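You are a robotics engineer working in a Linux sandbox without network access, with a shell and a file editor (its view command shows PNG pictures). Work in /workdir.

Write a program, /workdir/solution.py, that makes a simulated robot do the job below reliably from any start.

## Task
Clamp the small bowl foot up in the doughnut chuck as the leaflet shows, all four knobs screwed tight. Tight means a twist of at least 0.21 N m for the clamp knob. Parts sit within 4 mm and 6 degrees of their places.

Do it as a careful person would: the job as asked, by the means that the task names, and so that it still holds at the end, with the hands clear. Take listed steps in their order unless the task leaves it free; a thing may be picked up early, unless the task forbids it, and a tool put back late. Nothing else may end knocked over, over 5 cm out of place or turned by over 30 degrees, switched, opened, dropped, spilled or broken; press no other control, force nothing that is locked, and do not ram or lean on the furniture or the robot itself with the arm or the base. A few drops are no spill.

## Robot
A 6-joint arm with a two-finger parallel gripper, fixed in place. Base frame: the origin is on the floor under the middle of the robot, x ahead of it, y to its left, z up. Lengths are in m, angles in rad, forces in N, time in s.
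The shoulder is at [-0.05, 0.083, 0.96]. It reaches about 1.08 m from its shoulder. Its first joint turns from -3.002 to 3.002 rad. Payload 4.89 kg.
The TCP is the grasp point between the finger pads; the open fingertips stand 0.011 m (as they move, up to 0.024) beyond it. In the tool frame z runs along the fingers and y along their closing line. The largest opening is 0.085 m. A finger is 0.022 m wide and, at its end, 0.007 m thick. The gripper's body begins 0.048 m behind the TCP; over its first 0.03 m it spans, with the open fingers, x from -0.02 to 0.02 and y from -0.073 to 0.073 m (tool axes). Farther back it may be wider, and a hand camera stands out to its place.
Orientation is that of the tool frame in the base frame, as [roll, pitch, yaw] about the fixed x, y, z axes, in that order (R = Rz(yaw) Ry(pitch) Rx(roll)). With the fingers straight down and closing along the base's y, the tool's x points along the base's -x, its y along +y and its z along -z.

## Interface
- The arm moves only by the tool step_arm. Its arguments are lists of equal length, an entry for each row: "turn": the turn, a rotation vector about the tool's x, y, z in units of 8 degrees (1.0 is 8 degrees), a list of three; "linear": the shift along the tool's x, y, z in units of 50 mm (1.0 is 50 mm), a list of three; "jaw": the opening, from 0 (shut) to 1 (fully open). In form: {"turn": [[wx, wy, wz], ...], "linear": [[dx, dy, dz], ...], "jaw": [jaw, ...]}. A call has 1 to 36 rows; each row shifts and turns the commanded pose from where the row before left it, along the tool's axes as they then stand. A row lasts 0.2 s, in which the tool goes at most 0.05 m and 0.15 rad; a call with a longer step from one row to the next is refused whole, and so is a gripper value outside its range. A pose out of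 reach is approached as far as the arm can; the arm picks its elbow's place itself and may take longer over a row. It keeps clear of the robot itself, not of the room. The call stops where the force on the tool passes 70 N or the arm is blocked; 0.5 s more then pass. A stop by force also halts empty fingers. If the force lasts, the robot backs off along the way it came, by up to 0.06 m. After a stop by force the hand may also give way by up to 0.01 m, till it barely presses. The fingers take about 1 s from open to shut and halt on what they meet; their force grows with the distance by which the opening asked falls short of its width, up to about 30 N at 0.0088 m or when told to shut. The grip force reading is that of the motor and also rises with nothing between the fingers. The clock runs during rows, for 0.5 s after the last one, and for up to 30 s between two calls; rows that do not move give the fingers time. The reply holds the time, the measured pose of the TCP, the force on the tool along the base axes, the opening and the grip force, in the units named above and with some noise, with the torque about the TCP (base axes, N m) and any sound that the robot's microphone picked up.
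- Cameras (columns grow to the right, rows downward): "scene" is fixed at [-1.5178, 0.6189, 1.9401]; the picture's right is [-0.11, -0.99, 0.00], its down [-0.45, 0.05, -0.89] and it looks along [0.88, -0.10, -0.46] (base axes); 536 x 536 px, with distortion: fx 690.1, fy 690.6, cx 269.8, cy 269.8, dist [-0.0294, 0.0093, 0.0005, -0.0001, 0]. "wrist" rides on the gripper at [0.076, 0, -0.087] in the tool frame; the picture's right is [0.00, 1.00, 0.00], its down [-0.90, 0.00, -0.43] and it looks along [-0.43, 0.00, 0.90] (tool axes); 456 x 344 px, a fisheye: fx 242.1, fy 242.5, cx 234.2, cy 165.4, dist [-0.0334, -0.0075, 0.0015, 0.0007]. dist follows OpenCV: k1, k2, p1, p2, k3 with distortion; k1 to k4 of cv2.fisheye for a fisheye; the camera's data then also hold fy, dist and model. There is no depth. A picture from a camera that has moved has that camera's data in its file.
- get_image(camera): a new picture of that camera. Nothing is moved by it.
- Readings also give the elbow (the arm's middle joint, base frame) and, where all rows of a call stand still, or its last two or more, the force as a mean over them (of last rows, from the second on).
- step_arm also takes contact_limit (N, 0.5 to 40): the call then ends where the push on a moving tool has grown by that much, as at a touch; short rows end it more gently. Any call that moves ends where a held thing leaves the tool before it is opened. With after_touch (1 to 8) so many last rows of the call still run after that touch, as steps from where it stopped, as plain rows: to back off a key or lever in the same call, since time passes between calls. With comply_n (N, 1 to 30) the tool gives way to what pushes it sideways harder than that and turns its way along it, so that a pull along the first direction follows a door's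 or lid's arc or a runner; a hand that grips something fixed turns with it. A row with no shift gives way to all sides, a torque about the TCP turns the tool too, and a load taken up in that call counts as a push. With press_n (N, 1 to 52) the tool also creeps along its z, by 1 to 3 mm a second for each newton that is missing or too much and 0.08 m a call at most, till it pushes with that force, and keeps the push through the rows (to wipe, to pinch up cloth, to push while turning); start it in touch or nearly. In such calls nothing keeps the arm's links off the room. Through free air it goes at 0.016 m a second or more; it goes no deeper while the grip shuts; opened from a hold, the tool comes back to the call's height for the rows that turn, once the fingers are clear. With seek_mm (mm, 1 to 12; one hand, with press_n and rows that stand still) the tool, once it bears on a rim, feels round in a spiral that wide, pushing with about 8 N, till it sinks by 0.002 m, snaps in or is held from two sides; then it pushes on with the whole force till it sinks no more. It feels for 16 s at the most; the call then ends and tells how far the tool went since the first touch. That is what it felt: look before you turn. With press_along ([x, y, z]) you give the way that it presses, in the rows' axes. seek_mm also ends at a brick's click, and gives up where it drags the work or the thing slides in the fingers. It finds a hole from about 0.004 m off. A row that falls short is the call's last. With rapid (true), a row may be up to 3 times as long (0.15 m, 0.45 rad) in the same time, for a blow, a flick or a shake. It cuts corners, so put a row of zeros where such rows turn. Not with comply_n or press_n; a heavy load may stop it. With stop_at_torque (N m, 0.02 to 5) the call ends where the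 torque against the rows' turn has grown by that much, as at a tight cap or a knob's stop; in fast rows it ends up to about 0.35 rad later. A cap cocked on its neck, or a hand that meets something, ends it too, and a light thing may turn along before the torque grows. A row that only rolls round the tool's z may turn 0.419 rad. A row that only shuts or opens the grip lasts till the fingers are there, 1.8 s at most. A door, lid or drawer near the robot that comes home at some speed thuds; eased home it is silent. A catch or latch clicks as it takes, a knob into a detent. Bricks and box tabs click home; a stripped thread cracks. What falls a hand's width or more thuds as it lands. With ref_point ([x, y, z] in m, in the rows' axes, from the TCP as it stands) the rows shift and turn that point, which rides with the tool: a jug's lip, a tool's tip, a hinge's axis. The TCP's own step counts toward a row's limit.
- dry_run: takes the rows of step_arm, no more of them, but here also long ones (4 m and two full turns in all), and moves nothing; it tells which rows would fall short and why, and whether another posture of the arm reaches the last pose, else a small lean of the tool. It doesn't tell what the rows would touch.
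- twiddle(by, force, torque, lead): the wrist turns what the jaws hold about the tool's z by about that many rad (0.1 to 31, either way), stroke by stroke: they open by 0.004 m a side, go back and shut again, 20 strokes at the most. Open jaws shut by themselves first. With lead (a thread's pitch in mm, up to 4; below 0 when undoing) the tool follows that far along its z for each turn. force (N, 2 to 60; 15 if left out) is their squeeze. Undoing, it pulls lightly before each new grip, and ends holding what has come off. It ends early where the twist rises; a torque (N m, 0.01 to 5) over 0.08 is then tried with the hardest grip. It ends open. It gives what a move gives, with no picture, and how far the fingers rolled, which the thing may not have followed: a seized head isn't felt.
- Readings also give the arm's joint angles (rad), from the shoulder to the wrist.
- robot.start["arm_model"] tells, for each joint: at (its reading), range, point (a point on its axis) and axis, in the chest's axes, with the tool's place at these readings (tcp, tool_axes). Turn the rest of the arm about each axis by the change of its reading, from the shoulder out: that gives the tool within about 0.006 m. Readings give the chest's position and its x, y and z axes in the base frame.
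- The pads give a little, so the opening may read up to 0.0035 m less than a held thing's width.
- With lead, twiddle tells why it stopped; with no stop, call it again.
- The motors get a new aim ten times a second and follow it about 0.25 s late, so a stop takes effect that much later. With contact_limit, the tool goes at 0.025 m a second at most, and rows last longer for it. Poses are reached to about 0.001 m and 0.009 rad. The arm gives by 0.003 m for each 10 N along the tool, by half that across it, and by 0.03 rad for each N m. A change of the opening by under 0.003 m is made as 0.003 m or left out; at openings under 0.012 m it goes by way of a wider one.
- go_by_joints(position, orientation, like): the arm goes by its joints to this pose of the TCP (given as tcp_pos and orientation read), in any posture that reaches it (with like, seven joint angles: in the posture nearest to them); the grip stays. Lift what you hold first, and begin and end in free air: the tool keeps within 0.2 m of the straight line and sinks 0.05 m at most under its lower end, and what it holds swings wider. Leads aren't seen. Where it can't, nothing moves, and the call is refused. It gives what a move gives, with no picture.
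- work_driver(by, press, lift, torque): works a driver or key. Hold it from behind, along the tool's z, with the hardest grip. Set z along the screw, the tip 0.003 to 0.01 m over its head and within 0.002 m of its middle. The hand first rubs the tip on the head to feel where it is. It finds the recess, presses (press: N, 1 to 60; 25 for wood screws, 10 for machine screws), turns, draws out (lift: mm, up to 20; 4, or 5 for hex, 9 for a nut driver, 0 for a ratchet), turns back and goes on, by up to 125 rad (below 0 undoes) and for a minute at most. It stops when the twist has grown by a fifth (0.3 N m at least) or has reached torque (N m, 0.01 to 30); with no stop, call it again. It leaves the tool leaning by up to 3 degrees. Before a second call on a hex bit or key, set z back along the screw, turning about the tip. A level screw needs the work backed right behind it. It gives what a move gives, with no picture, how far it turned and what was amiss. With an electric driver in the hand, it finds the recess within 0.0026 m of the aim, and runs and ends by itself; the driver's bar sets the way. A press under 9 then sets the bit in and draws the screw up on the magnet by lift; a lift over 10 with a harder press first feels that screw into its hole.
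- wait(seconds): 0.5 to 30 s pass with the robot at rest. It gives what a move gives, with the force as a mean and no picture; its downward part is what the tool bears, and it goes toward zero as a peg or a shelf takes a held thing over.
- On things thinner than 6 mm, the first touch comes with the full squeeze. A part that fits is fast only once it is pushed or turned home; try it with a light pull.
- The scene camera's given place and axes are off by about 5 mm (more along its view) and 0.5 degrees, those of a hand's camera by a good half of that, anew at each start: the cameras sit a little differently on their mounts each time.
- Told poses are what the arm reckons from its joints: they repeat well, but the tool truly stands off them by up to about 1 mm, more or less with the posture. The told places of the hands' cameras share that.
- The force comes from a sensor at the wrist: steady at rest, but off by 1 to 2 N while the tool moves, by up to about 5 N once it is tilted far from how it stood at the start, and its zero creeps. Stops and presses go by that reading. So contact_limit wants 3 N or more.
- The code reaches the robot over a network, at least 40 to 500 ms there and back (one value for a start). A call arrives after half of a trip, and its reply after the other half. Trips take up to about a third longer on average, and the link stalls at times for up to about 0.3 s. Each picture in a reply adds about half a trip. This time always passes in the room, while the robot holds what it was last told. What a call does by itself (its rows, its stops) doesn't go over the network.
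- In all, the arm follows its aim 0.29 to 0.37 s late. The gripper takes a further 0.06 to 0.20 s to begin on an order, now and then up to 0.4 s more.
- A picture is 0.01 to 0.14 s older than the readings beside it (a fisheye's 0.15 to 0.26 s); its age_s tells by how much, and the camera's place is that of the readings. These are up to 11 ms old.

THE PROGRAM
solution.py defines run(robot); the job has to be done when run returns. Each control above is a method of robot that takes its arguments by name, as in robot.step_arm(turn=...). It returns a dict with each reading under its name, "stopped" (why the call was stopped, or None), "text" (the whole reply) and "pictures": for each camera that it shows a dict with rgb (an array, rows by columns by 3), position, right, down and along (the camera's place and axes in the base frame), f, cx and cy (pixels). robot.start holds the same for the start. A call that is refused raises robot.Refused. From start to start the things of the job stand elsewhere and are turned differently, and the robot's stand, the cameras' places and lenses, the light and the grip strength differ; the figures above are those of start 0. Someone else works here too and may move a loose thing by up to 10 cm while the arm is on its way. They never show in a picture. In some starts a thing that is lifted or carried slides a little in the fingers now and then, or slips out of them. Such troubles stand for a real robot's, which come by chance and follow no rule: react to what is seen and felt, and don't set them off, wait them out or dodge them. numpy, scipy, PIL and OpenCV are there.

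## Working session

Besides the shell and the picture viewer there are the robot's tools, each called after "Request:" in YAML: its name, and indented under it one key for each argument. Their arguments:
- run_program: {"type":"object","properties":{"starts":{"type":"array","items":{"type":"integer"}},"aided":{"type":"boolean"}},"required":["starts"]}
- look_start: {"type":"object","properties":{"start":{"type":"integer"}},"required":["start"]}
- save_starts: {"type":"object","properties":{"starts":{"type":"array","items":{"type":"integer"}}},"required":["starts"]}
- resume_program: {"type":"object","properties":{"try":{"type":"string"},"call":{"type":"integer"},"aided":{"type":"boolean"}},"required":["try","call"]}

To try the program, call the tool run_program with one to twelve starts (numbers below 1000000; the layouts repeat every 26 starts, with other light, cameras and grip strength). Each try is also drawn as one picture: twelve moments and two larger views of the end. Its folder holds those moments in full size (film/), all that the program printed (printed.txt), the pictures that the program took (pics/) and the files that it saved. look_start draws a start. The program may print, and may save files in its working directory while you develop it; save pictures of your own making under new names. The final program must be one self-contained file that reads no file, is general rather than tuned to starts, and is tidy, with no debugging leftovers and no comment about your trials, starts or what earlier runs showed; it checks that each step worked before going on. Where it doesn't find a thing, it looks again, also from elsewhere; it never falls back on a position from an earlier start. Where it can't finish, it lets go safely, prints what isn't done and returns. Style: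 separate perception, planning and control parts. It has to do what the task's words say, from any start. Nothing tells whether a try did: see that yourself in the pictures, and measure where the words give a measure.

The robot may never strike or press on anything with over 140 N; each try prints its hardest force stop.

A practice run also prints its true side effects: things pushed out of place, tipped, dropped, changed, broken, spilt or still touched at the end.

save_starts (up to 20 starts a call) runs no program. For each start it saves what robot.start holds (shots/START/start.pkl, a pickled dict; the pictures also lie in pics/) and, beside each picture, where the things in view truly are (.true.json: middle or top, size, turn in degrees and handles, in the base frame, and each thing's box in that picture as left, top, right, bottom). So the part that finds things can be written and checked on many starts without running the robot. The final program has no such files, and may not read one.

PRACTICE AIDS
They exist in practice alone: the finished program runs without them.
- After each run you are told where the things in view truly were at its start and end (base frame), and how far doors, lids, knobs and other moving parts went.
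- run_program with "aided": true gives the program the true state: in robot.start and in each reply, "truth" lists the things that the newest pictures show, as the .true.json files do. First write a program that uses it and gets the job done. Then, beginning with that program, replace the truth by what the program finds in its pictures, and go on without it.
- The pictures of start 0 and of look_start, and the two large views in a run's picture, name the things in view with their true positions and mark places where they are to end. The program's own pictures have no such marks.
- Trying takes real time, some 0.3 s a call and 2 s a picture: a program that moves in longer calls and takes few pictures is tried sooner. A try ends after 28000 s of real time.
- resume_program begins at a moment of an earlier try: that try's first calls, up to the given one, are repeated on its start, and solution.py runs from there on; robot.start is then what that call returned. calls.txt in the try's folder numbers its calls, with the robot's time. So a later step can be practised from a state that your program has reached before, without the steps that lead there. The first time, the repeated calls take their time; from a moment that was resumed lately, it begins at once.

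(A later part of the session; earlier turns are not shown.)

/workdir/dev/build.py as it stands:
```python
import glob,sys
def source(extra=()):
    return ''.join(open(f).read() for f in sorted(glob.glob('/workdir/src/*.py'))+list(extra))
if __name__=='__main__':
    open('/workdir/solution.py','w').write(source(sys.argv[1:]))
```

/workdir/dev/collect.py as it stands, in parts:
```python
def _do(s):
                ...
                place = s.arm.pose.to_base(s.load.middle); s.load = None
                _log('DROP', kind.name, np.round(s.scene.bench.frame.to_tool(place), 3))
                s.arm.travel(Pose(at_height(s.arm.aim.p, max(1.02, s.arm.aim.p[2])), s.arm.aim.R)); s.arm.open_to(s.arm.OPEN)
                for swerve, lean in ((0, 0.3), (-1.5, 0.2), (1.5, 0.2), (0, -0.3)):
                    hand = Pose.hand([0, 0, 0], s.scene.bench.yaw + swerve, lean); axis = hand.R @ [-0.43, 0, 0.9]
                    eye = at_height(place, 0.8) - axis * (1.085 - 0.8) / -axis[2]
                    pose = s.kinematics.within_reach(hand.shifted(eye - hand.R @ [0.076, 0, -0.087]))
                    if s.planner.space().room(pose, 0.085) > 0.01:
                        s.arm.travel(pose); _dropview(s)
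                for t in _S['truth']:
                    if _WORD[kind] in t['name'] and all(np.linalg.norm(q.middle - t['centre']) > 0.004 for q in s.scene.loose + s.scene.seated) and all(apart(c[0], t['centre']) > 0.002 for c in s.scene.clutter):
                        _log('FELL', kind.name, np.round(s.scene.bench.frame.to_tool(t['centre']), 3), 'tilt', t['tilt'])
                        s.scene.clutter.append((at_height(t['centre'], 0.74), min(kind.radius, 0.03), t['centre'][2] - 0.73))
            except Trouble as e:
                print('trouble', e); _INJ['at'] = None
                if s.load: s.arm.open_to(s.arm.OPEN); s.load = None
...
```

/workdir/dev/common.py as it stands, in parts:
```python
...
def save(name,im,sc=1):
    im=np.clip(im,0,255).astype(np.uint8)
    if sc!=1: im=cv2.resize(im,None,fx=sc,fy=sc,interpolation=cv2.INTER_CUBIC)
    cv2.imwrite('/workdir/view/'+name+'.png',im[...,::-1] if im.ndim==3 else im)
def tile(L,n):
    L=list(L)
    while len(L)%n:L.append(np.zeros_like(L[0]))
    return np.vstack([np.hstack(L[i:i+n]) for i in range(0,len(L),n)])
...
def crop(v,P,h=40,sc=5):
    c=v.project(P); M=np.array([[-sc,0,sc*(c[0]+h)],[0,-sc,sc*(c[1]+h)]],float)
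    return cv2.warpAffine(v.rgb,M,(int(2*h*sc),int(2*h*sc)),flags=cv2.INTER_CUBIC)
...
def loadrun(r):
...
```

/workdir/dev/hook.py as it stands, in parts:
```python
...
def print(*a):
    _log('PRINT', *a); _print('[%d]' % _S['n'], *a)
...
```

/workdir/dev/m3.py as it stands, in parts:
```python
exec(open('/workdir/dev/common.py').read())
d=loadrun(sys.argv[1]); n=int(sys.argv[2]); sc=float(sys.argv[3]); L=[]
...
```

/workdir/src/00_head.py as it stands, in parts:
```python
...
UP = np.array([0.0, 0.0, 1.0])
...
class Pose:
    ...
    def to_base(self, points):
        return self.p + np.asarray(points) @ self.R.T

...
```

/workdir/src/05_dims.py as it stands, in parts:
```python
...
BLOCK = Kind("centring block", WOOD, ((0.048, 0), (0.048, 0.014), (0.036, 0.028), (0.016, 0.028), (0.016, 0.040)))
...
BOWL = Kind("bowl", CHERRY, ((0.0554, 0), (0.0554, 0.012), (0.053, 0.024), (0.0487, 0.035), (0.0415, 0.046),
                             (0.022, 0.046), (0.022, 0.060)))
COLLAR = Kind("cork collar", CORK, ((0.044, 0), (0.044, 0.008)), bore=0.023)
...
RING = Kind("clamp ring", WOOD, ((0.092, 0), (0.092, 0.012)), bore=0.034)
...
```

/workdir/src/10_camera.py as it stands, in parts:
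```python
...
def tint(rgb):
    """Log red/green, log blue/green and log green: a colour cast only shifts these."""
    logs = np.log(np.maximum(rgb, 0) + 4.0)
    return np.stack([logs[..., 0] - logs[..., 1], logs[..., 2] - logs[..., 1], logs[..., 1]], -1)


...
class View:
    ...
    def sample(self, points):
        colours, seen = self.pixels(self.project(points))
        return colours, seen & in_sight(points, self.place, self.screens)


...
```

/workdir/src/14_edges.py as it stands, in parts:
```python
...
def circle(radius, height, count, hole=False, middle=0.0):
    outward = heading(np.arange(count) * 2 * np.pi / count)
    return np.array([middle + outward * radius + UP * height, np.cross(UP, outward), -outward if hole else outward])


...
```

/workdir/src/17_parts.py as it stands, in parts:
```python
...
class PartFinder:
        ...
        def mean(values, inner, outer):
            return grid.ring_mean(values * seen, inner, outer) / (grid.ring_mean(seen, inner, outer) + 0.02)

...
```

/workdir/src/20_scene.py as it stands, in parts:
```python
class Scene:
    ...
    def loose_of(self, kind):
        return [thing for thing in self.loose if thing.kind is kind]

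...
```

Request:
run_program:
  starts: [64,65,66,67,68,69,70,71]
  aided: true

```text
start 64: the program ran to its end; ended at 697 s after 259 calls; force stops 0; side effects: chuck knob on the floor; picture: runs/024_start64/film.png
truly, at the start (base frame, m): centring block middle [0.939, 0.311, 0.76], turned 111.0 degrees; rim pad middle [0.48, 0.784, 0.744], turned 132.0 degrees; small tenoned bowl middle [0.763, 0.272, 0.77], turned -66.0 degrees; cork collar middle [0.248, 0.677, 0.744], turned -23.0 degrees; clamp ring middle [0.521, 0.526, 0.746], turned -38.0 degrees; stop sleeve middle [0.836, 0.111, 0.771], turned 160.0 degrees; stop sleeve middle [0.557, 0.287, 0.771], turned -158.0 degrees; stop sleeve middle [0.636, 0.245, 0.771], turned 76.0 degrees; stop sleeve middle [0.769, 0.129, 0.771], turned 150.0 degrees; clamp knob middle [0.483, 0.332, 0.749], turned 87.0 degrees; clamp knob middle [0.362, 0.473, 0.749], turned 39.0 degrees; clamp knob middle [0.377, 0.609, 0.749], turned -56.0 degrees; clamp knob middle [0.305, 0.562, 0.749], turned -50.0 degrees
truly, at the end (base frame, m): rim pad middle [0.655, 0.376, 0.8], turned 132.0 degrees; small tenoned bowl middle [0.657, 0.377, 0.834], turned -66.0 degrees; cork collar middle [0.656, 0.378, 0.854], turned -24.0 degrees; clamp ring middle [0.582, 0.484, 0.805], turned -46.0 degrees; stop sleeve middle [0.656, 0.296, 0.827], turned -170.0 degrees; stop sleeve middle [0.657, 0.455, 0.827], turned -144.0 degrees; stop sleeve middle [0.576, 0.376, 0.827], turned -43.0 degrees; stop sleeve middle [0.736, 0.376, 0.827], turned 134.0 degrees; clamp knob middle [0.802, 0.407, 0.749], turned 123.0 degrees; clamp knob middle [0.758, 0.462, 0.756], turned -45.0 degrees; clamp knob middle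 [0.656, 0.297, 0.887], turned -55.0 degrees; clamp knob middle [0.734, 0.037, 0.009], turned -56.0 degrees; doughnut chuck leaflet middle [0.764, 0.555, 0.887], turned -45.0 degrees
[14] k 5
[22] Trying again: the part left the fingers.
[259] Done: the bowl is clamped and all four knobs are tight.
calls 259 pics 66 cpu 29

start 65: the program ran to its end; ended at 612 s after 272 calls; force stops 0; side effects: none; picture: runs/024_start65/film.png
truly, at the start (base frame, m): centring block middle [0.87, 0.262, 0.76], turned 78.0 degrees; rim pad middle [0.345, 0.777, 0.744], turned 134.0 degrees; small tenoned bowl middle [0.711, 0.197, 0.77], turned -146.0 degrees; cork collar middle [0.21, 0.677, 0.744], turned 145.0 degrees; clamp ring middle [0.49, 0.539, 0.746], turned -47.0 degrees; stop sleeve middle [0.775, 0.337, 0.771], turned 30.0 degrees; stop sleeve middle [0.6, 0.257, 0.771], turned -45.0 degrees; stop sleeve middle [0.791, 0.08, 0.771], turned -74.0 degrees; stop sleeve middle [0.819, 0.393, 0.771], turned 124.0 degrees; clamp knob middle [0.479, 0.313, 0.749], turned 109.0 degrees; clamp knob middle [0.535, 0.284, 0.749], turned -99.0 degrees; clamp knob middle [0.339, 0.51, 0.749], turned -49.0 degrees; clamp knob middle [0.266, 0.557, 0.749], turned -78.0 degrees
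truly, at the end (base frame, m): rim pad middle [0.62, 0.412, 0.8], turned 133.0 degrees; small tenoned bowl middle [0.621, 0.412, 0.834], turned -146.0 degrees; cork collar middle [0.621, 0.413, 0.854], turned 142.0 degrees; clamp ring middle [0.522, 0.545, 0.777], turned -41.0 degrees; stop sleeve middle [0.494, 0.375, 0.771], turned -141.0 degrees; stop sleeve middle [0.809, 0.251, 0.749], turned -142.0 degrees; stop sleeve middle [0.723, 0.262, 0.749], turned 22.0 degrees; stop sleeve middle [0.753, 0.404, 0.771], turned 119.0 degrees; clamp knob middle [0.647, 0.403, 0.871], turned 93.0 degrees; clamp knob middle [0.727, 0.498, 0.756], turned -38.0 degrees; clamp knob middle [0.934, 0.183, 0.756], turned -178.0 degrees; clamp knob middle [-0.084, 1.056, 0.756], turned 167.0 degrees; doughnut chuck leaflet middle [0.68, 0.643, 0.887], turned -44.0 degrees
[14] k 4
[272] Done: the bowl is clamped and all four knobs are tight.
calls 272 pics 76 cpu 24

start 66: the program ran to its end; ended at 498 s after 211 calls; force stops 0; side effects: none; picture: runs/024_start66/film.png
truly, at the start (base frame, m): centring block middle [0.685, 0.333, 0.76], turned 70.0 degrees; rim pad middle [0.337, 0.803, 0.744], turned 34.0 degrees; small tenoned bowl middle [0.632, 0.184, 0.77], turned -45.0 degrees; cork collar middle [0.223, 0.675, 0.744], turned 96.0 degrees; clamp ring middle [0.379, 0.548, 0.746], turned -41.0 degrees; stop sleeve middle [0.871, 0.235, 0.771], turned 173.0 degrees; stop sleeve middle [0.787, 0.303, 0.771], turned -10.0 degrees; stop sleeve middle [0.528, 0.256, 0.771], turned 34.0 degrees; stop sleeve middle [0.773, 0.23, 0.771], turned -31.0 degrees; clamp knob middle [0.337, 0.375, 0.749], turned -111.0 degrees; clamp knob middle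 [0.45, 0.299, 0.749], turned -40.0 degrees; clamp knob middle [0.203, 0.515, 0.749], turned -107.0 degrees; clamp knob middle [0.164, 0.79, 0.749], turned 105.0 degrees; doughnut chuck leaflet middle [0.668, 0.586, 0.887], turned -45.0 degrees
truly, at the end (base frame, m): centring block middle [0.81, 0.264, 0.77], turned 59.0 degrees; rim pad middle [0.538, 0.529, 0.786], turned 36.0 degrees; small tenoned bowl middle [0.581, 0.438, 0.835], turned -9.0 degrees; cork collar middle [0.508, 0.427, 0.827], turned 114.0 degrees; clamp ring middle [0.396, 0.535, 0.776], turned -41.0 degrees; stop sleeve middle [0.658, 0.231, 0.749], turned 14.0 degrees; stop sleeve middle [0.482, 0.38, 0.827], turned 26.0 degrees; stop sleeve middle [0.658, 0.341, 0.771], turned -55.0 degrees; clamp knob middle [0.334, 0.374, 0.749], turned -110.0 degrees; clamp knob middle [0.45, 0.299, 0.749], turned -40.0 degrees; clamp knob middle [0.203, 0.515, 0.749], turned -107.0 degrees; clamp knob middle [0.164, 0.79, 0.749], turned 105.0 degrees
[18] k 0
[152] trouble the fingers shut to 0 mm instead of 19 mm
[211] Stopped: the arm fell short of its pose. Not done: centring block, rim pad, bowl, cork collar, stop sleeve, clamp ring, clamp knob.
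calls 211 pics 61 cpu 19

start 67: the program ran to its end; ended at 668 s after 265 calls; force stops 0; side effects: none; picture: runs/024_start67/film.png
truly, at the start (base frame, m): centring block middle [0.985, 0.443, 0.76], turned -106.0 degrees; rim pad middle [0.374, 0.89, 0.744], turned -63.0 degrees; small tenoned bowl middle [0.607, 0.368, 0.77], turned 95.0 degrees; cork collar middle [0.234, 0.782, 0.744], turned 130.0 degrees; clamp ring middle [0.553, 0.669, 0.746], turned 134.0 degrees; stop sleeve middle [0.921, 0.286, 0.771], turned -57.0 degrees; stop sleeve middle [0.756, 0.388, 0.771], turned 129.0 degrees; stop sleeve middle [0.761, 0.183, 0.771], turned 93.0 degrees; stop sleeve middle [0.846, 0.242, 0.771], turned -118.0 degrees; clamp knob middle [0.466, 0.524, 0.749], turned -167.0 degrees; clamp knob middle [0.501, 0.471, 0.749], turned -23.0 degrees; clamp knob middle [0.437, 0.756, 0.749], turned 8.0 degrees; clamp knob middle [0.358, 0.677, 0.749], turned 96.0 degrees
truly, at the end (base frame, m): centring block middle [0.985, 0.443, 0.76], turned -106.0 degrees; rim pad middle [0.393, 0.853, 0.744], turned -63.0 degrees; small tenoned bowl middle [0.657, 0.523, 0.826], turned 98.0 degrees; cork collar middle [0.253, 0.777, 0.744], turned 130.0 degrees; clamp ring middle [0.624, 0.616, 0.825], turned 121.0 degrees; stop sleeve middle [0.904, 0.365, 0.749], turned -18.0 degrees; stop sleeve middle [0.735, 0.395, 0.749], turned 123.0 degrees; stop sleeve middle [0.588, 0.5, 0.827], turned 161.0 degrees; stop sleeve middle [0.752, 0.331, 0.749], turned -136.0 degrees; clamp knob middle [0.542, 0.52, 0.749], turned -179.0 degrees; clamp knob middle [0.462, 0.48, 0.749], turned -130.0 degrees; clamp knob middle [0.426, 0.743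, 0.749], turned 14.0 degrees; clamp knob middle [0.494, 0.569, 0.749], turned 101.0 degrees; doughnut chuck leaflet middle [0.764, 0.696, 0.887], turned -45.0 degrees; shaft guide middle [0.161, 0.892, 0.744], turned -45.0 degrees; mill barrel middle [0.25, 1.009, 0.775], turned -45.0 degrees
[16] k 0
[265] Done: the bowl is clamped and all four knobs are tight.
calls 265 pics 78 cpu 22

start 68: the program ran to its end; ended at 734 s after 306 calls; force stops 0; side effects: chuck knob on the floor; picture: runs/024_start68/film.png
truly, at the start (base frame, m): centring block middle [0.931, 0.362, 0.76], turned -71.0 degrees; rim pad middle [0.294, 0.826, 0.744], turned 66.0 degrees; small tenoned bowl middle [0.606, 0.257, 0.77], turned -50.0 degrees; cork collar middle [0.16, 0.708, 0.744], turned -164.0 degrees; clamp ring middle [0.397, 0.625, 0.746], turned -30.0 degrees; stop sleeve middle [0.686, 0.177, 0.771], turned -39.0 degrees; stop sleeve middle [0.723, 0.111, 0.771], turned -94.0 degrees; stop sleeve middle [0.796, 0.386, 0.771], turned -81.0 degrees; stop sleeve middle [0.735, 0.185, 0.771], turned 170.0 degrees; clamp knob middle [0.485, 0.495, 0.749], turned 150.0 degrees; clamp knob middle [0.461, 0.367, 0.749], turned -79.0 degrees; clamp knob middle [0.269, 0.519, 0.749], turned 127.0 degrees
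truly, at the end (base frame, m): centring block middle [0.585, 0.446, 0.816], turned -27.0 degrees; rim pad middle [0.585, 0.446, 0.8], turned 65.0 degrees; small tenoned bowl middle [0.609, 0.262, 0.77], turned -54.0 degrees; cork collar middle [0.156, 0.711, 0.744], turned -164.0 degrees; clamp ring middle [0.428, 0.613, 0.746], turned 136.0 degrees; stop sleeve middle [0.475, 0.3, 0.749], turned -48.0 degrees; stop sleeve middle [0.533, 0.291, 0.749], turned 171.0 degrees; stop sleeve middle [0.836, 0.387, 0.749], turned -87.0 degrees; stop sleeve middle [0.665, 0.397, 0.827], turned 163.0 degrees; clamp knob middle [0.439, 0.49, 0.756], turned -152.0 degrees; clamp knob middle [0.417, 0.467, 0.749], turned -135.0 degrees; clamp knob middle [0.744, 0.096, 0.016], turned 167.0 degrees; clamp knob middle [0.489, 0.343, 0.749], turned 122.0 degrees; doughnut chuck leaflet middle [0.704, 0.618, 0.887], turned -45.0 degrees
[40] k 2
[306] Done: the bowl is clamped and all four knobs are tight.
calls 306 pics 83 cpu 25

start 69: the program ran to its end; ended at 557 s after 234 calls; force stops 0; side effects: chuck knob on the floor; picture: runs/024_start69/film.png
truly, at the start (base frame, m): centring block middle [0.991, 0.425, 0.76], turned -178.0 degrees; rim pad middle [0.484, 0.875, 0.744], turned 148.0 degrees; small tenoned bowl middle [0.805, 0.332, 0.77], turned 159.0 degrees; cork collar middle [0.31, 0.829, 0.744], turned -23.0 degrees; clamp ring middle [0.547, 0.66, 0.746], turned -46.0 degrees; stop sleeve middle [0.977, 0.303, 0.771], turned -141.0 degrees; stop sleeve middle [0.613, 0.38, 0.771], turned -44.0 degrees; stop sleeve middle [0.885, 0.159, 0.771], turned 52.0 degrees; stop sleeve middle [0.891, 0.247, 0.771], turned -49.0 degrees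; clamp knob middle [0.428, 0.74, 0.749], turned -80.0 degrees; clamp knob middle [0.347, 0.582, 0.749], turned 59.0 degrees; clamp knob middle [0.356, 0.743, 0.749], turned -138.0 degrees; clamp knob middle [0.424, 0.576, 0.749], turned -175.0 degrees; mill spring middle [0.133, 0.878, 0.748], turned -45.0 degrees; shaft guide middle [0.197, 0.857, 0.744], turned -45.0 degrees
truly, at the end (base frame, m): centring block middle [0.692, 0.483, 0.816], turned -163.0 degrees; rim pad middle [0.484, 0.875, 0.744], turned 148.0 degrees; small tenoned bowl middle [0.886, 0.284, 0.77], turned 147.0 degrees; cork collar middle [0.572, 0.414, 0.744], turned 20.0 degrees; clamp ring middle [0.532, 0.686, 0.746], turned -46.0 degrees; stop sleeve middle [0.757, 0.393, 0.771], turned -119.0 degrees; stop sleeve middle [0.839, 0.235, 0.749], turned 35.0 degrees; stop sleeve middle [0.684, 0.603, 0.749], turned -46.0 degrees; clamp knob middle [0.41, -0.208, 0.016], turned -135.0 degrees; clamp knob middle [0.62, 0.463, 0.805], turned 159.0 degrees; clamp knob middle [0.666, 0.39, 0.749], turned -108.0 degrees; clamp knob middle [0.75, 0.585, 0.749], turned 10.0 degrees; doughnut chuck leaflet middle [0.8, 0.661, 0.887], turned -45.0 degrees
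[14] k 1
[150] trouble the clamp ring is not where it was, or something has come in its way
[234] Done: the bowl is clamped and all four knobs are tight.
calls 234 pics 67 cpu 21

start 70: the program ran to its end; ended at 708 s after 276 calls; force stops 0; side effects: chuck sleeve on the floor; picture: runs/024_start70/film.png
truly, at the start (base frame, m): centring block middle [0.779, 0.291, 0.76], turned -135.0 degrees; rim pad middle [0.419, 0.771, 0.744], turned 35.0 degrees; small tenoned bowl middle [0.613, 0.217, 0.77], turned 47.0 degrees; cork collar middle [0.286, 0.682, 0.744], turned -89.0 degrees; clamp ring middle [0.549, 0.505, 0.746], turned -135.0 degrees; stop sleeve middle [0.898, 0.251, 0.771], turned 96.0 degrees; stop sleeve middle [0.844, 0.114, 0.771], turned 13.0 degrees; stop sleeve middle [0.915, 0.363, 0.771], turned 106.0 degrees; stop sleeve middle [0.857, 0.186, 0.771], turned 120.0 degrees; clamp knob middle [0.516, 0.337, 0.749], turned -166.0 degrees; clamp knob middle [0.412, 0.403, 0.749], turned 31.0 degrees; clamp knob middle [0.395, 0.597, 0.749], turned -148.0 degrees; clamp knob middle [0.337, 0.556, 0.749], turned -156.0 degrees
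truly, at the end (base frame, m): rim pad middle [0.656, 0.377, 0.8], turned 34.0 degrees; small tenoned bowl middle [0.657, 0.377, 0.834], turned 47.0 degrees; cork collar middle [0.287, 0.684, 0.744], turned -89.0 degrees; clamp ring middle [0.517, 0.566, 0.746], turned -150.0 degrees; stop sleeve middle [0.721, 0.285, 0.771], turned 50.0 degrees; stop sleeve middle [0.407, 0.143, 0.031], turned -109.0 degrees; stop sleeve middle [0.889, 0.18, 0.771], turned -10.0 degrees; stop sleeve middle [0.67, 0.29, 0.827], turned 134.0 degrees; clamp knob middle [0.511, 0.338, 0.749], turned -176.0 degrees; clamp knob middle [0.472, 0.317, 0.756], turned 124.0 degrees; clamp knob middle [0.297, 0.545, 0.749], turned -99.0 degrees; clamp knob middle [0.506, 0.466, 0.755], turned 20.0 degrees; doughnut chuck leaflet middle [0.764, 0.555, 0.887], turned -45.0 degrees
[14] k 3
[276] Done: the bowl is clamped and all four knobs are tight.
calls 276 pics 78 cpu 26

start 71: the program ran to its end; ended at 677 s after 266 calls; force stops 0; side effects: chuck jam on the floor; picture: runs/024_start71/film.png
truly, at the start (base frame, m): centring block middle [0.792, 0.198, 0.76], turned -156.0 degrees; rim pad middle [0.392, 0.878, 0.744], turned 108.0 degrees; small tenoned bowl middle [0.662, 0.277, 0.77], turned 130.0 degrees; cork collar middle [0.321, 0.693, 0.744], turned -65.0 degrees; clamp ring middle [0.553, 0.578, 0.746], turned -57.0 degrees; stop sleeve middle [0.875, 0.289, 0.771], turned 16.0 degrees; stop sleeve middle [0.95, 0.357, 0.771], turned 76.0 degrees; stop sleeve middle [0.788, 0.074, 0.771], turned 0.0 degrees; stop sleeve middle [0.805, 0.438, 0.771], turned 112.0 degrees; clamp knob middle [0.514, 0.392, 0.749], turned 173.0 degrees; clamp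 knob middle [0.412, 0.505, 0.749], turned -54.0 degrees; clamp knob middle [0.569, 0.364, 0.749], turned -158.0 degrees; clamp knob middle [0.407, 0.636, 0.749], turned 127.0 degrees
truly, at the end (base frame, m): rim pad middle [0.397, 0.866, 0.744], turned 108.0 degrees; small tenoned bowl middle [0.669, 0.47, 0.828], turned -124.0 degrees; cork collar middle [0.419, 0.569, 0.752], turned 135.0 degrees; clamp ring middle [0.526, 0.613, 0.746], turned -58.0 degrees; stop sleeve middle [0.782, 0.332, 0.79], turned 25.0 degrees; stop sleeve middle [0.753, 0.427, 0.749], turned -131.0 degrees; stop sleeve middle [0.663, 0.274, 0.771], turned 2.0 degrees; stop sleeve middle [0.848, 0.441, 0.749], turned 50.0 degrees; clamp knob middle [0.46, 0.368, 0.756], turned -15.0 degrees; clamp knob middle [0.497, 0.549, 0.761], turned -65.0 degrees; clamp knob middle [0.772, 0.33, 0.749], turned -144.0 degrees; clamp knob middle [0.388, 0.639, 0.749], turned 111.0 degrees; doughnut chuck leaflet middle [0.764, 0.625, 0.887], turned -45.0 degrees
[29] k 0
[261] trouble the clamp knob is not where it was, or something has come in its way
[266] trouble the hand touched something on its way
[266] Done: the bowl is clamped and all four knobs are tight.
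calls 266 pics 77 cpu 25
```

```bash
cd /workdir && for s in 64 65 66 67 68 69 70 71; do echo "-- $s"; grep -E "DROP|FELL" runs/024_start$s/log.txt | cut -c12- | sed 's/centring //; s/stop //; s/clamp //; s/cork //; s/rim //; s/  */ /g' | awk '/DROP/{printf "\n%s", $0; next} {printf "  -> %s", substr($0, index($0,"["))}' ; echo; done | grep -v '^$'
```

```text
-- 64
DROP ring [-0. 0. 0.182]  -> [0.023 0.129 0.065] tilt 41
DROP knob [ 0.056 -0.055 0.184]  -> [ 0.028 -0.024 0.127] tilt 0
DROP knob [ 0.056 -0.055 0.183]  -> [ 0.124 -0.079 0.009] tilt 180  -> [ 0.132 -0.009 0.016] tilt 90
DROP knob [-0.056 0.056 0.163]  -> [-0.185 -0.294 -0.731] tilt 0
DROP knob [-0.055 -0.056 0.163]  -> [-0.057 -0.055 0.147] tilt 0
-- 65
DROP sleeve [ 0.056 -0.057 0.186]  -> [ 0.02 -0.246 0.009] tilt 90
DROP sleeve [ 0.05 -0.061 0.186]  -> [-0.032 -0.177 0.009] tilt 90
DROP sleeve [-0.056 0.055 0.186]  -> [-0.114 0.065 0.031] tilt 180
DROP sleeve [ 0.056 -0.056 0.186]  -> [ 0.089 -0.099 0.031] tilt 0
DROP ring [-0.001 -0. 0.201]  -> [0.026 0.163 0.037] tilt 20
DROP knob [ 0.055 -0.055 0.163]  -> [ 0.014 -0.024 0.131] tilt 24
DROP knob [0.056 0.056 0.164]  -> [ 0.138 -0.014 0.016] tilt 90
DROP knob [0.015 0.054 0.163]  -> [-0.039 0.955 0.016] tilt 90
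DROP knob [-0.056 -0.056 0.164]  -> [ 0.06 -0.383 0.016] tilt 90
-- 66
DROP block [ 0. -0. 0.215]  -> [ 0.085 -0.282 0.031] tilt 14
DROP pad [0.002 0.004 0.198]  -> [0.067 0.087 0.044] tilt 36
DROP bowl [-0. 0. 0.185]  -> [ 0.04 -0.002 0.095] tilt 166
DROP collar [-0.001 -0. 0.178]  -> [-0.02 0.047 0.091] tilt 134
DROP sleeve [-0.056 0.057 0.185]  -> [ 0.125 -0.278 0.009] tilt 90  -> [-0.071 0.027 0.087] tilt 0
DROP sleeve [ 0.053 -0.06 0.185]  -> [ 0.026 -0.125 0.031] tilt 0
DROP sleeve [-0.056 -0.056 0.186]  -> [-0.052 -0.203 0.009] tilt 90  -> [ 0.122 -0.28 0.009] tilt 90
DROP ring [-0.003 0.032 0.201]  -> [-0.021 0.197 0.036] tilt 19
DROP knob [-0.134 0.102 0.163]
-- 67
DROP pad [0.015 0.322 0.155]  -> [0.052 0.422 0.004] tilt 0
DROP bowl [0. 0.001 0.185]  -> [0.004 0.002 0.086] tilt 0
DROP collar [-0.075 0.325 0.199]  -> [-0.101 0.468 0.004] tilt 0
DROP sleeve [-0.041 -0.187 0.187]  -> [-0.066 -0.2 0.009] tilt 90
DROP sleeve [-0.057 -0.056 0.186]  -> [-0.032 -0.143 0.009] tilt 90
DROP sleeve [-0.018 -0.177 0.157]  -> [ 0.066 -0.284 0.009] tilt 90
DROP sleeve [-0.056 0.055 0.186]  -> [-0.061 0.035 0.087] tilt 0
DROP ring [0.001 0.008 0.2 ]  -> [0.046 0.091 0.085] tilt 64
DROP knob [-0.056 0.056 0.164]  -> [-0.164 0.11 0.009] tilt 180
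DROP knob [-0.057 0.056 0.164]  -> [-0.079 0.082 0.009] tilt 0
DROP knob [-0.064 0.016 0.204]  -> [-0.079 0.15 0.009] tilt 0
DROP knob [0.004 0.294 0.165]  -> [-0.003 0.321 0.009] tilt 0
-- 68
DROP bowl [-0.047 -0.058 0.226]  -> [-0.116 -0.146 0.03 ] tilt 0
DROP collar [-0.117 0.486 0.187]  -> [-0.118 0.491 0.004] tilt 0
DROP sleeve [-0.061 -0.065 0.185]  -> [-0.147 -0.073 0.009] tilt 90
DROP sleeve [-0.071 0.011 0.186]  -> [-0.182 -0.026 0.009] tilt 90
DROP sleeve [ 0.056 -0.055 0.186]  -> [ 0.021 -0.091 0.087] tilt 0
DROP sleeve [ 0.081 -0.123 0.186]  -> [ 0.135 -0.219 0.009] tilt 90
DROP ring [-0. -0.001 0.2 ]  -> [0.006 0.229 0.006] tilt 180
DROP knob [-0.056 -0.055 0.164]  -> [-0.143 -0.003 0.009] tilt 0
DROP knob [-0.056 0.056 0.184]  -> [-0.136 -0.36 -0.724] tilt 90
DROP knob [-0.091 0.083 0.164]  -> [-0.103 0.134 0.009] tilt 0
DROP knob [0.035 0.056 0.164]  -> [-0.073 0.134 0.016] tilt 90  -> [-0.105 0.134 0.009] tilt 0
-- 69
DROP bowl [ 0. -0.001 0.224]  -> [-0.004 -0.277 0.03 ] tilt 0
DROP collar [0. 0.001 0.159]  -> [-0.052 0.008 0.081] tilt 29
DROP sleeve [ 0.056 -0.055 0.186]  -> [-0.072 -0.278 0.009] tilt 90  -> [-0.015 -0.28 0.009] tilt 90
DROP sleeve [0.056 0.054 0.186]  -> [0.08 0.091 0.009] tilt 90
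DROP sleeve [-0.036 -0.078 0.186]  -> [-0.017 -0.109 0.031] tilt 0
DROP knob [-0.058 -0.051 0.162]  -> [-0.057 0.011 0.074] tilt 134
DROP knob [ 0.055 -0.056 0.165]  -> [0.114 0.032 0.009] tilt 180
DROP knob [-0.056 -0.052 0.202]  -> [-0.063 0.038 0.065] tilt 180  -> [-0.085 -0.046 0.009] tilt 180
DROP knob [-0.056 -0.055 0.165]  -> [-0.688 -0.287 -0.724] tilt 90
-- 70
DROP collar [-0.036 0.361 0.199]  -> [-0.044 0.477 0.004] tilt 0
DROP sleeve [-0.055 0.056 0.186]  -> [-0.34 0.009 -0.709] tilt 180
DROP sleeve [-0.056 -0.057 0.185]  -> [-0.05 -0.072 0.087] tilt 0
DROP sleeve [-0.055 -0.056 0.185]  -> [-0.018 -0.111 0.031] tilt 0
DROP sleeve [ 0.057 -0.057 0.186]  -> [ 0.027 -0.304 0.031] tilt 0
DROP ring [0.001 0.007 0.2 ]  -> [0.036 0.232 0.006] tilt 180
DROP knob [-0.059 -0.048 0.164]  -> [-0.172 0.087 0.016] tilt 90
DROP knob [-0.12 0.074 0.203]  -> [-0.129 0.074 0.009] tilt 0
DROP knob [0.055 0.056 0.164]  -> [-0.042 0.168 0.015] tilt 56
DROP knob [-0.056 0.056 0.164]  -> [-0.135 0.372 0.009] tilt 180
-- 71
DROP block [-0.012 0. 0.185]  -> [-1.135 -0.254 -0.714] tilt 145
DROP pad [0.072 0.391 0.128]  -> [0.113 0.482 0.004] tilt 0
DROP bowl [-0. 0. 0.185]  -> [0.025 0.01 0.089] tilt 172
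DROP collar [-0.022 0.142 0.197]  -> [-0.06 0.301 0.017] tilt 17
DROP sleeve [ 0.04 -0.096 0.186]  -> [ 0.007 -0.168 0.05 ] tilt 0
DROP sleeve [ 0.097 -0.103 0.186]  -> [ 0.099 -0.11 0.031] tilt 0
DROP sleeve [0.041 0.005 0.186]  -> [ 0.054 -0.08 0.009] tilt 90  -> [ 0.131 -0.137 0.009] tilt 90
DROP sleeve [-0.115 -0.117 0.186]  -> [-0.118 -0.125 0.031] tilt 0
DROP ring [0.025 0.206 0.076]  -> [0.025 0.212 0.006] tilt 0
DROP knob [-0.056 -0.056 0.163]  -> [-0.195 0.085 0.016] tilt 92  -> [-0.054 0.328 0.009] tilt 0
DROP knob [0.035 0.055 0.164]  -> [-0.041 0.187 0.021] tilt 0
```

```bash
cd /workdir && export OMP_NUM_THREADS=1 OPENBLAS_NUM_THREADS=1; awk '$1>=18 && $1<=23' runs/024_start64/log.txt | cut -c1-150; python3 - <<'E'
exec(open('/workdir/dev/common.py').read())
L=[]
for r,ks in (('024_start64',(0,1)),('024_start65',(0,4,5)),('024_start66',(1,3,5)),('024_start67',(7,)),('024_start69',(1,5)),('024_start71',(3,))):
    d=loadrun(r); idx=[i for i,s in enumerate(d['shots']) if s['tag']=='_dropview' and d['shots'][i-1]['tag']!='_dropview']
    for k in ks:
        im=np.ascontiguousarray(cv2.imdecode(d['shots'][idx[k]]['pic']['rgb'],1)[::-1,::-1]); cv2.putText(im,'%s %d'%(r[-2:],idx[k]),(5,15),0,.5,(0,255,255),1); L.append(im)
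save('a',tile(L,4))
E
```

```text
 18   49.1    step 3  [0.9292 0.2992 0.8653] gap 0.0440 F [ 0.5 -0.1  0.9]    
 19   53.7    step 18 {'contact_limit': 6} [0.939  0.3091 0.7962] gap 0.0440 F [0.5 0.2 1.1]    
 20   55.9    step 3  [0.9391 0.3091 0.7963] gap 0.0318 F [0.5 0.  1.6]    
 21   58.1    step 6 {'contact_limit': 15} [0.9387 0.3093 0.8164] gap 0.0318 F [ 0.  -0.5 -0.7]    
 22   59.8    step 5  [0.939  0.3091 0.867 ] gap 0.0000 F [-0.4 -0.3  0.6] in row 5: the held thing left the tool; the commanded pose is now t   
 22   59.8 PRINT Trying again: the part left the fingers.
 23   66.8    step 29  [0.8838 0.2481 0.9999] gap 0.0000 F [-0.2  0.7  0.1]    
```

View /workdir/view/a.png

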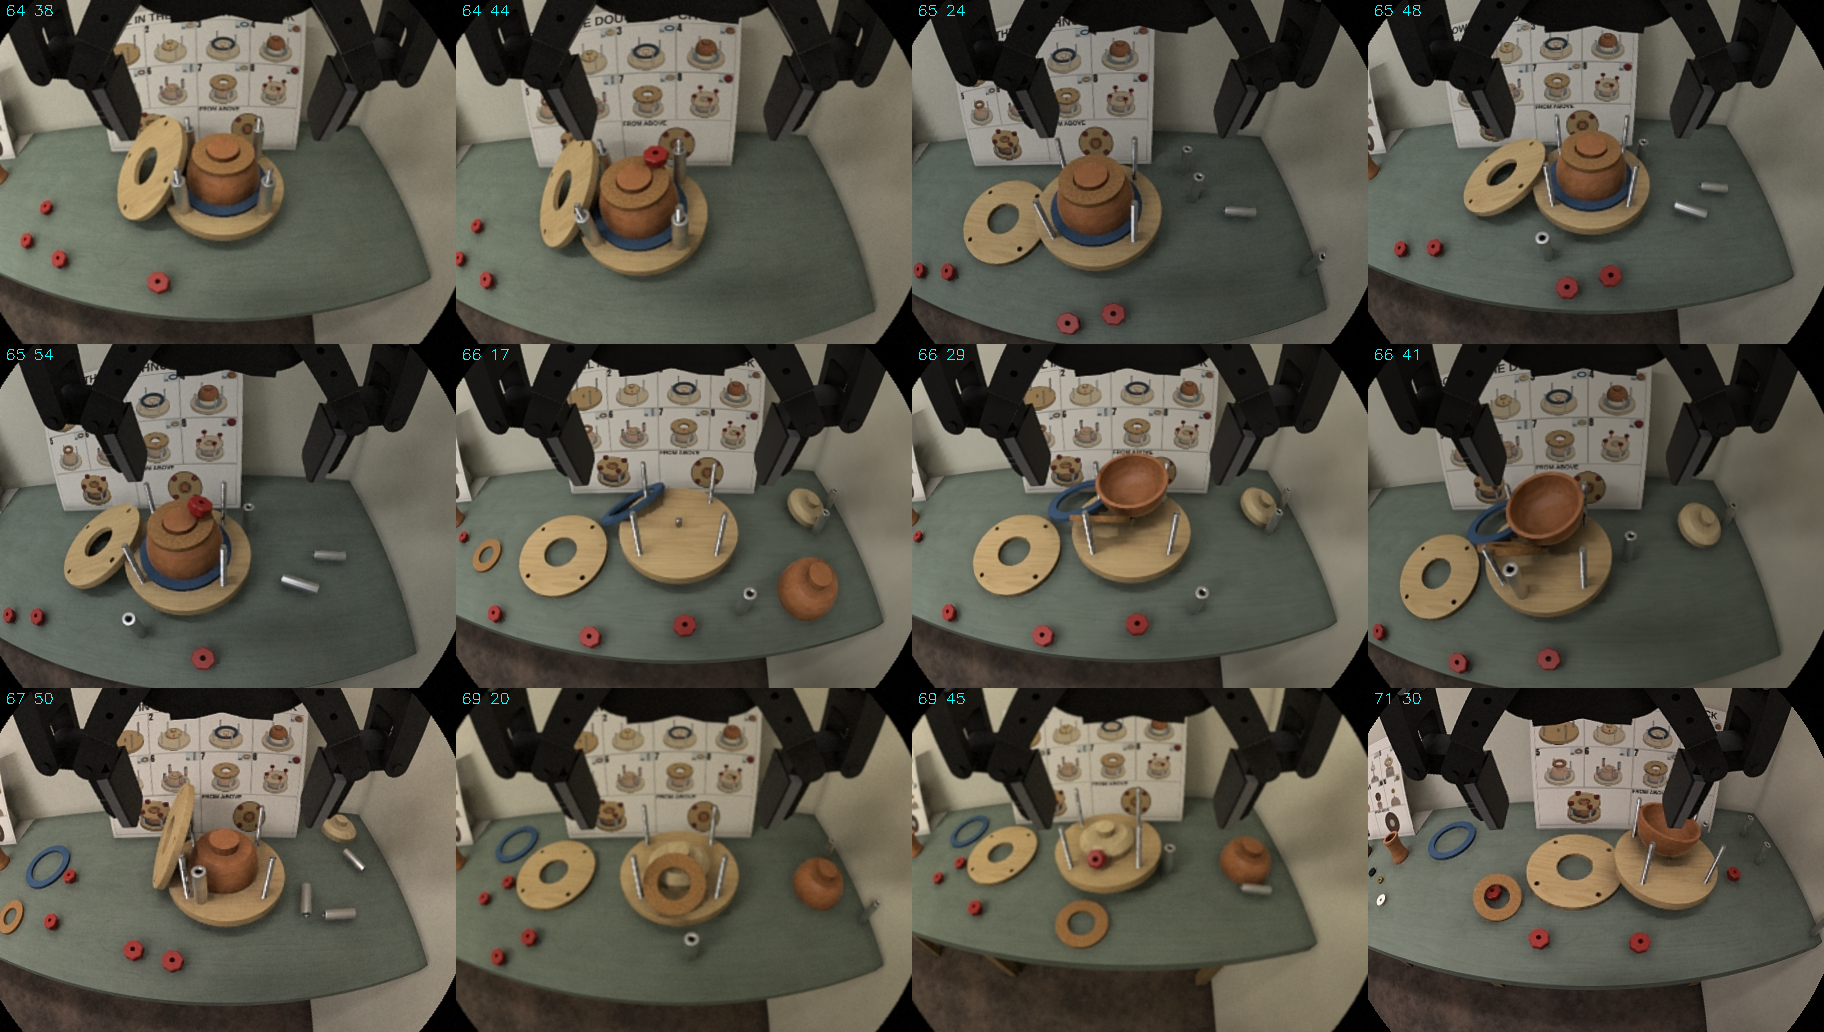

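```bash
cd /workdir && export OMP_NUM_THREADS=1 OPENBLAS_NUM_THREADS=1; cat > dev/t20.py <<'E'
exec(open('/workdir/dev/common.py').read())
for r in sorted(glob.glob('/workdir/runs/02[34]_*')):
    d=loadrun(r.split('/')[-1])
    if d['scene'] is None or len(d['shots'])<9: continue
    sc=d['sc'](8); V=[d['view'](i) for i in range(1,7)]; g=d['finder'].bench; out=[]
    def col(P):
        T=np.concatenate([tint(c[s]) for c,s in (v.sample(P) for v in V if np.linalg.norm(v.place-P.mean(0))<0.42)]+[np.zeros((0,3))])
        return '%5.2f %5.2f %5.2f (%.2f %.2f)'%(*np.median(T-g,0),*(np.subtract(*np.percentile(T[:,:2],[84,16],axis=0))/2)) if len(T) else '-'
    out.append(col(sc.chuck.to_base(np.concatenate([circle(r,0,40)[0] for r in (.03,.05,.06)]))))
    for k,rs in ((BLOCK,((.01,.04),(.026,.028),(.03,.028))),(RING,((.05,.012),(.06,.012))),(COLLAR,((.03,.008),(.038,.008))),(BOWL,((.01,.06),(.035,.046),(.046,.039)))):
        t=sc.loose_of(k); out.append(col(t[0].frame.to_base(np.concatenate([circle(a,b,40)[0] for a,b in rs]))) if t else '-')
    print(r[-2:],' | '.join(out))
E
python3 dev/t20.py 2>&1 | tail -20
```

```text
56  0.23 -0.23  0.19 (0.01 0.02) |  0.19 -0.19  0.13 (0.01 0.02) |  0.22 -0.21  0.38 (0.01 0.02) |  0.35 -0.35  0.12 (0.01 0.02) |  0.47 -0.32 -0.37 (0.05 0.09)
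57  0.23 -0.23  0.13 (0.01 0.02) |  0.19 -0.19  0.06 (0.01 0.01) |  0.22 -0.21  0.28 (0.01 0.02) |  0.35 -0.35  0.06 (0.01 0.02) |  0.48 -0.32 -0.46 (0.05 0.10)
58  0.23 -0.23  0.16 (0.01 0.02) |  0.21 -0.20 -0.05 (0.01 0.01) |  0.23 -0.21  0.35 (0.01 0.01) |  0.36 -0.35  0.03 (0.01 0.01) |  0.49 -0.32 -0.44 (0.03 0.07)
59  0.24 -0.24  0.11 (0.02 0.02) |  0.21 -0.19 -0.00 (0.02 0.02) |  0.23 -0.22  0.29 (0.01 0.02) |  0.38 -0.34  0.06 (0.01 0.02) |  0.49 -0.33 -0.31 (0.05 0.08)
60  0.23 -0.23  0.14 (0.01 0.02) | - |  0.22 -0.19  0.29 (0.01 0.02) |  0.35 -0.35  0.06 (0.01 0.01) |  0.48 -0.33 -0.39 (0.05 0.09)
61  0.25 -0.24  0.14 (0.02 0.02) |  0.21 -0.19  0.04 (0.01 0.02) |  0.23 -0.23  0.33 (0.01 0.01) |  0.37 -0.34  0.05 (0.01 0.02) |  0.47 -0.31 -0.37 (0.03 0.09)
Traceback (most recent call last):
  File "/workdir/dev/t20.py", line 3, in <module>
    d=loadrun(r.split('/')[-1])
  File "<string>", line 39, in loadrun
TypeError: 'NoneType' object is not subscriptable
```

```bash
cd /workdir && export OMP_NUM_THREADS=1 OPENBLAS_NUM_THREADS=1; python3 - <<'E'
exec(open('/workdir/dev/common.py').read())
d=loadrun('023_start63'); 
print([(i,s['tag']) for i,s in enumerate(d['shots'])][:14])
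t=[t for t in d['shots'][9]['truth']]; print([ (x['name'],x.get('size')) for x in t if 'chuck' in x['name']])
d2=loadrun('023_start57')
L=[crop(d['view'](9),d['sc'](9).chuck.p-0.03*UP,100,3), crop(d2['view'](47),d2['sc'](47).chuck.p-0.03*UP,100,3)]
import PIL.Image as I
im=np.array(I.open('/workdir/start0/pics/000_scene.png'))[...,:3]
save('a',np.hstack(L)*1.4)
E
ls start0/pics shots/0 shots/0/pics 2>/dev/null | head -20
```

```text
[(0, 'survey'), (1, 'survey'), (2, 'survey'), (3, 'survey'), (4, 'survey'), (5, 'survey'), (6, 'survey'), (7, 'search'), (8, 'search'), (9, 'take'), (10, 'search'), (11, 'search'), (12, 'search'), (13, 'search')]
[('doughnut chuck leaflet', [0.42, 0.121, 0.295])]
shots/0:
pics
start.pkl

shots/0/pics:
000_scene.json
000_scene.png
000_scene.true.json
000_wrist.json
000_wrist.png
000_wrist.true.json

start0/pics:
000_scene.json
000_scene.png
000_wrist.json
000_wrist.png
```

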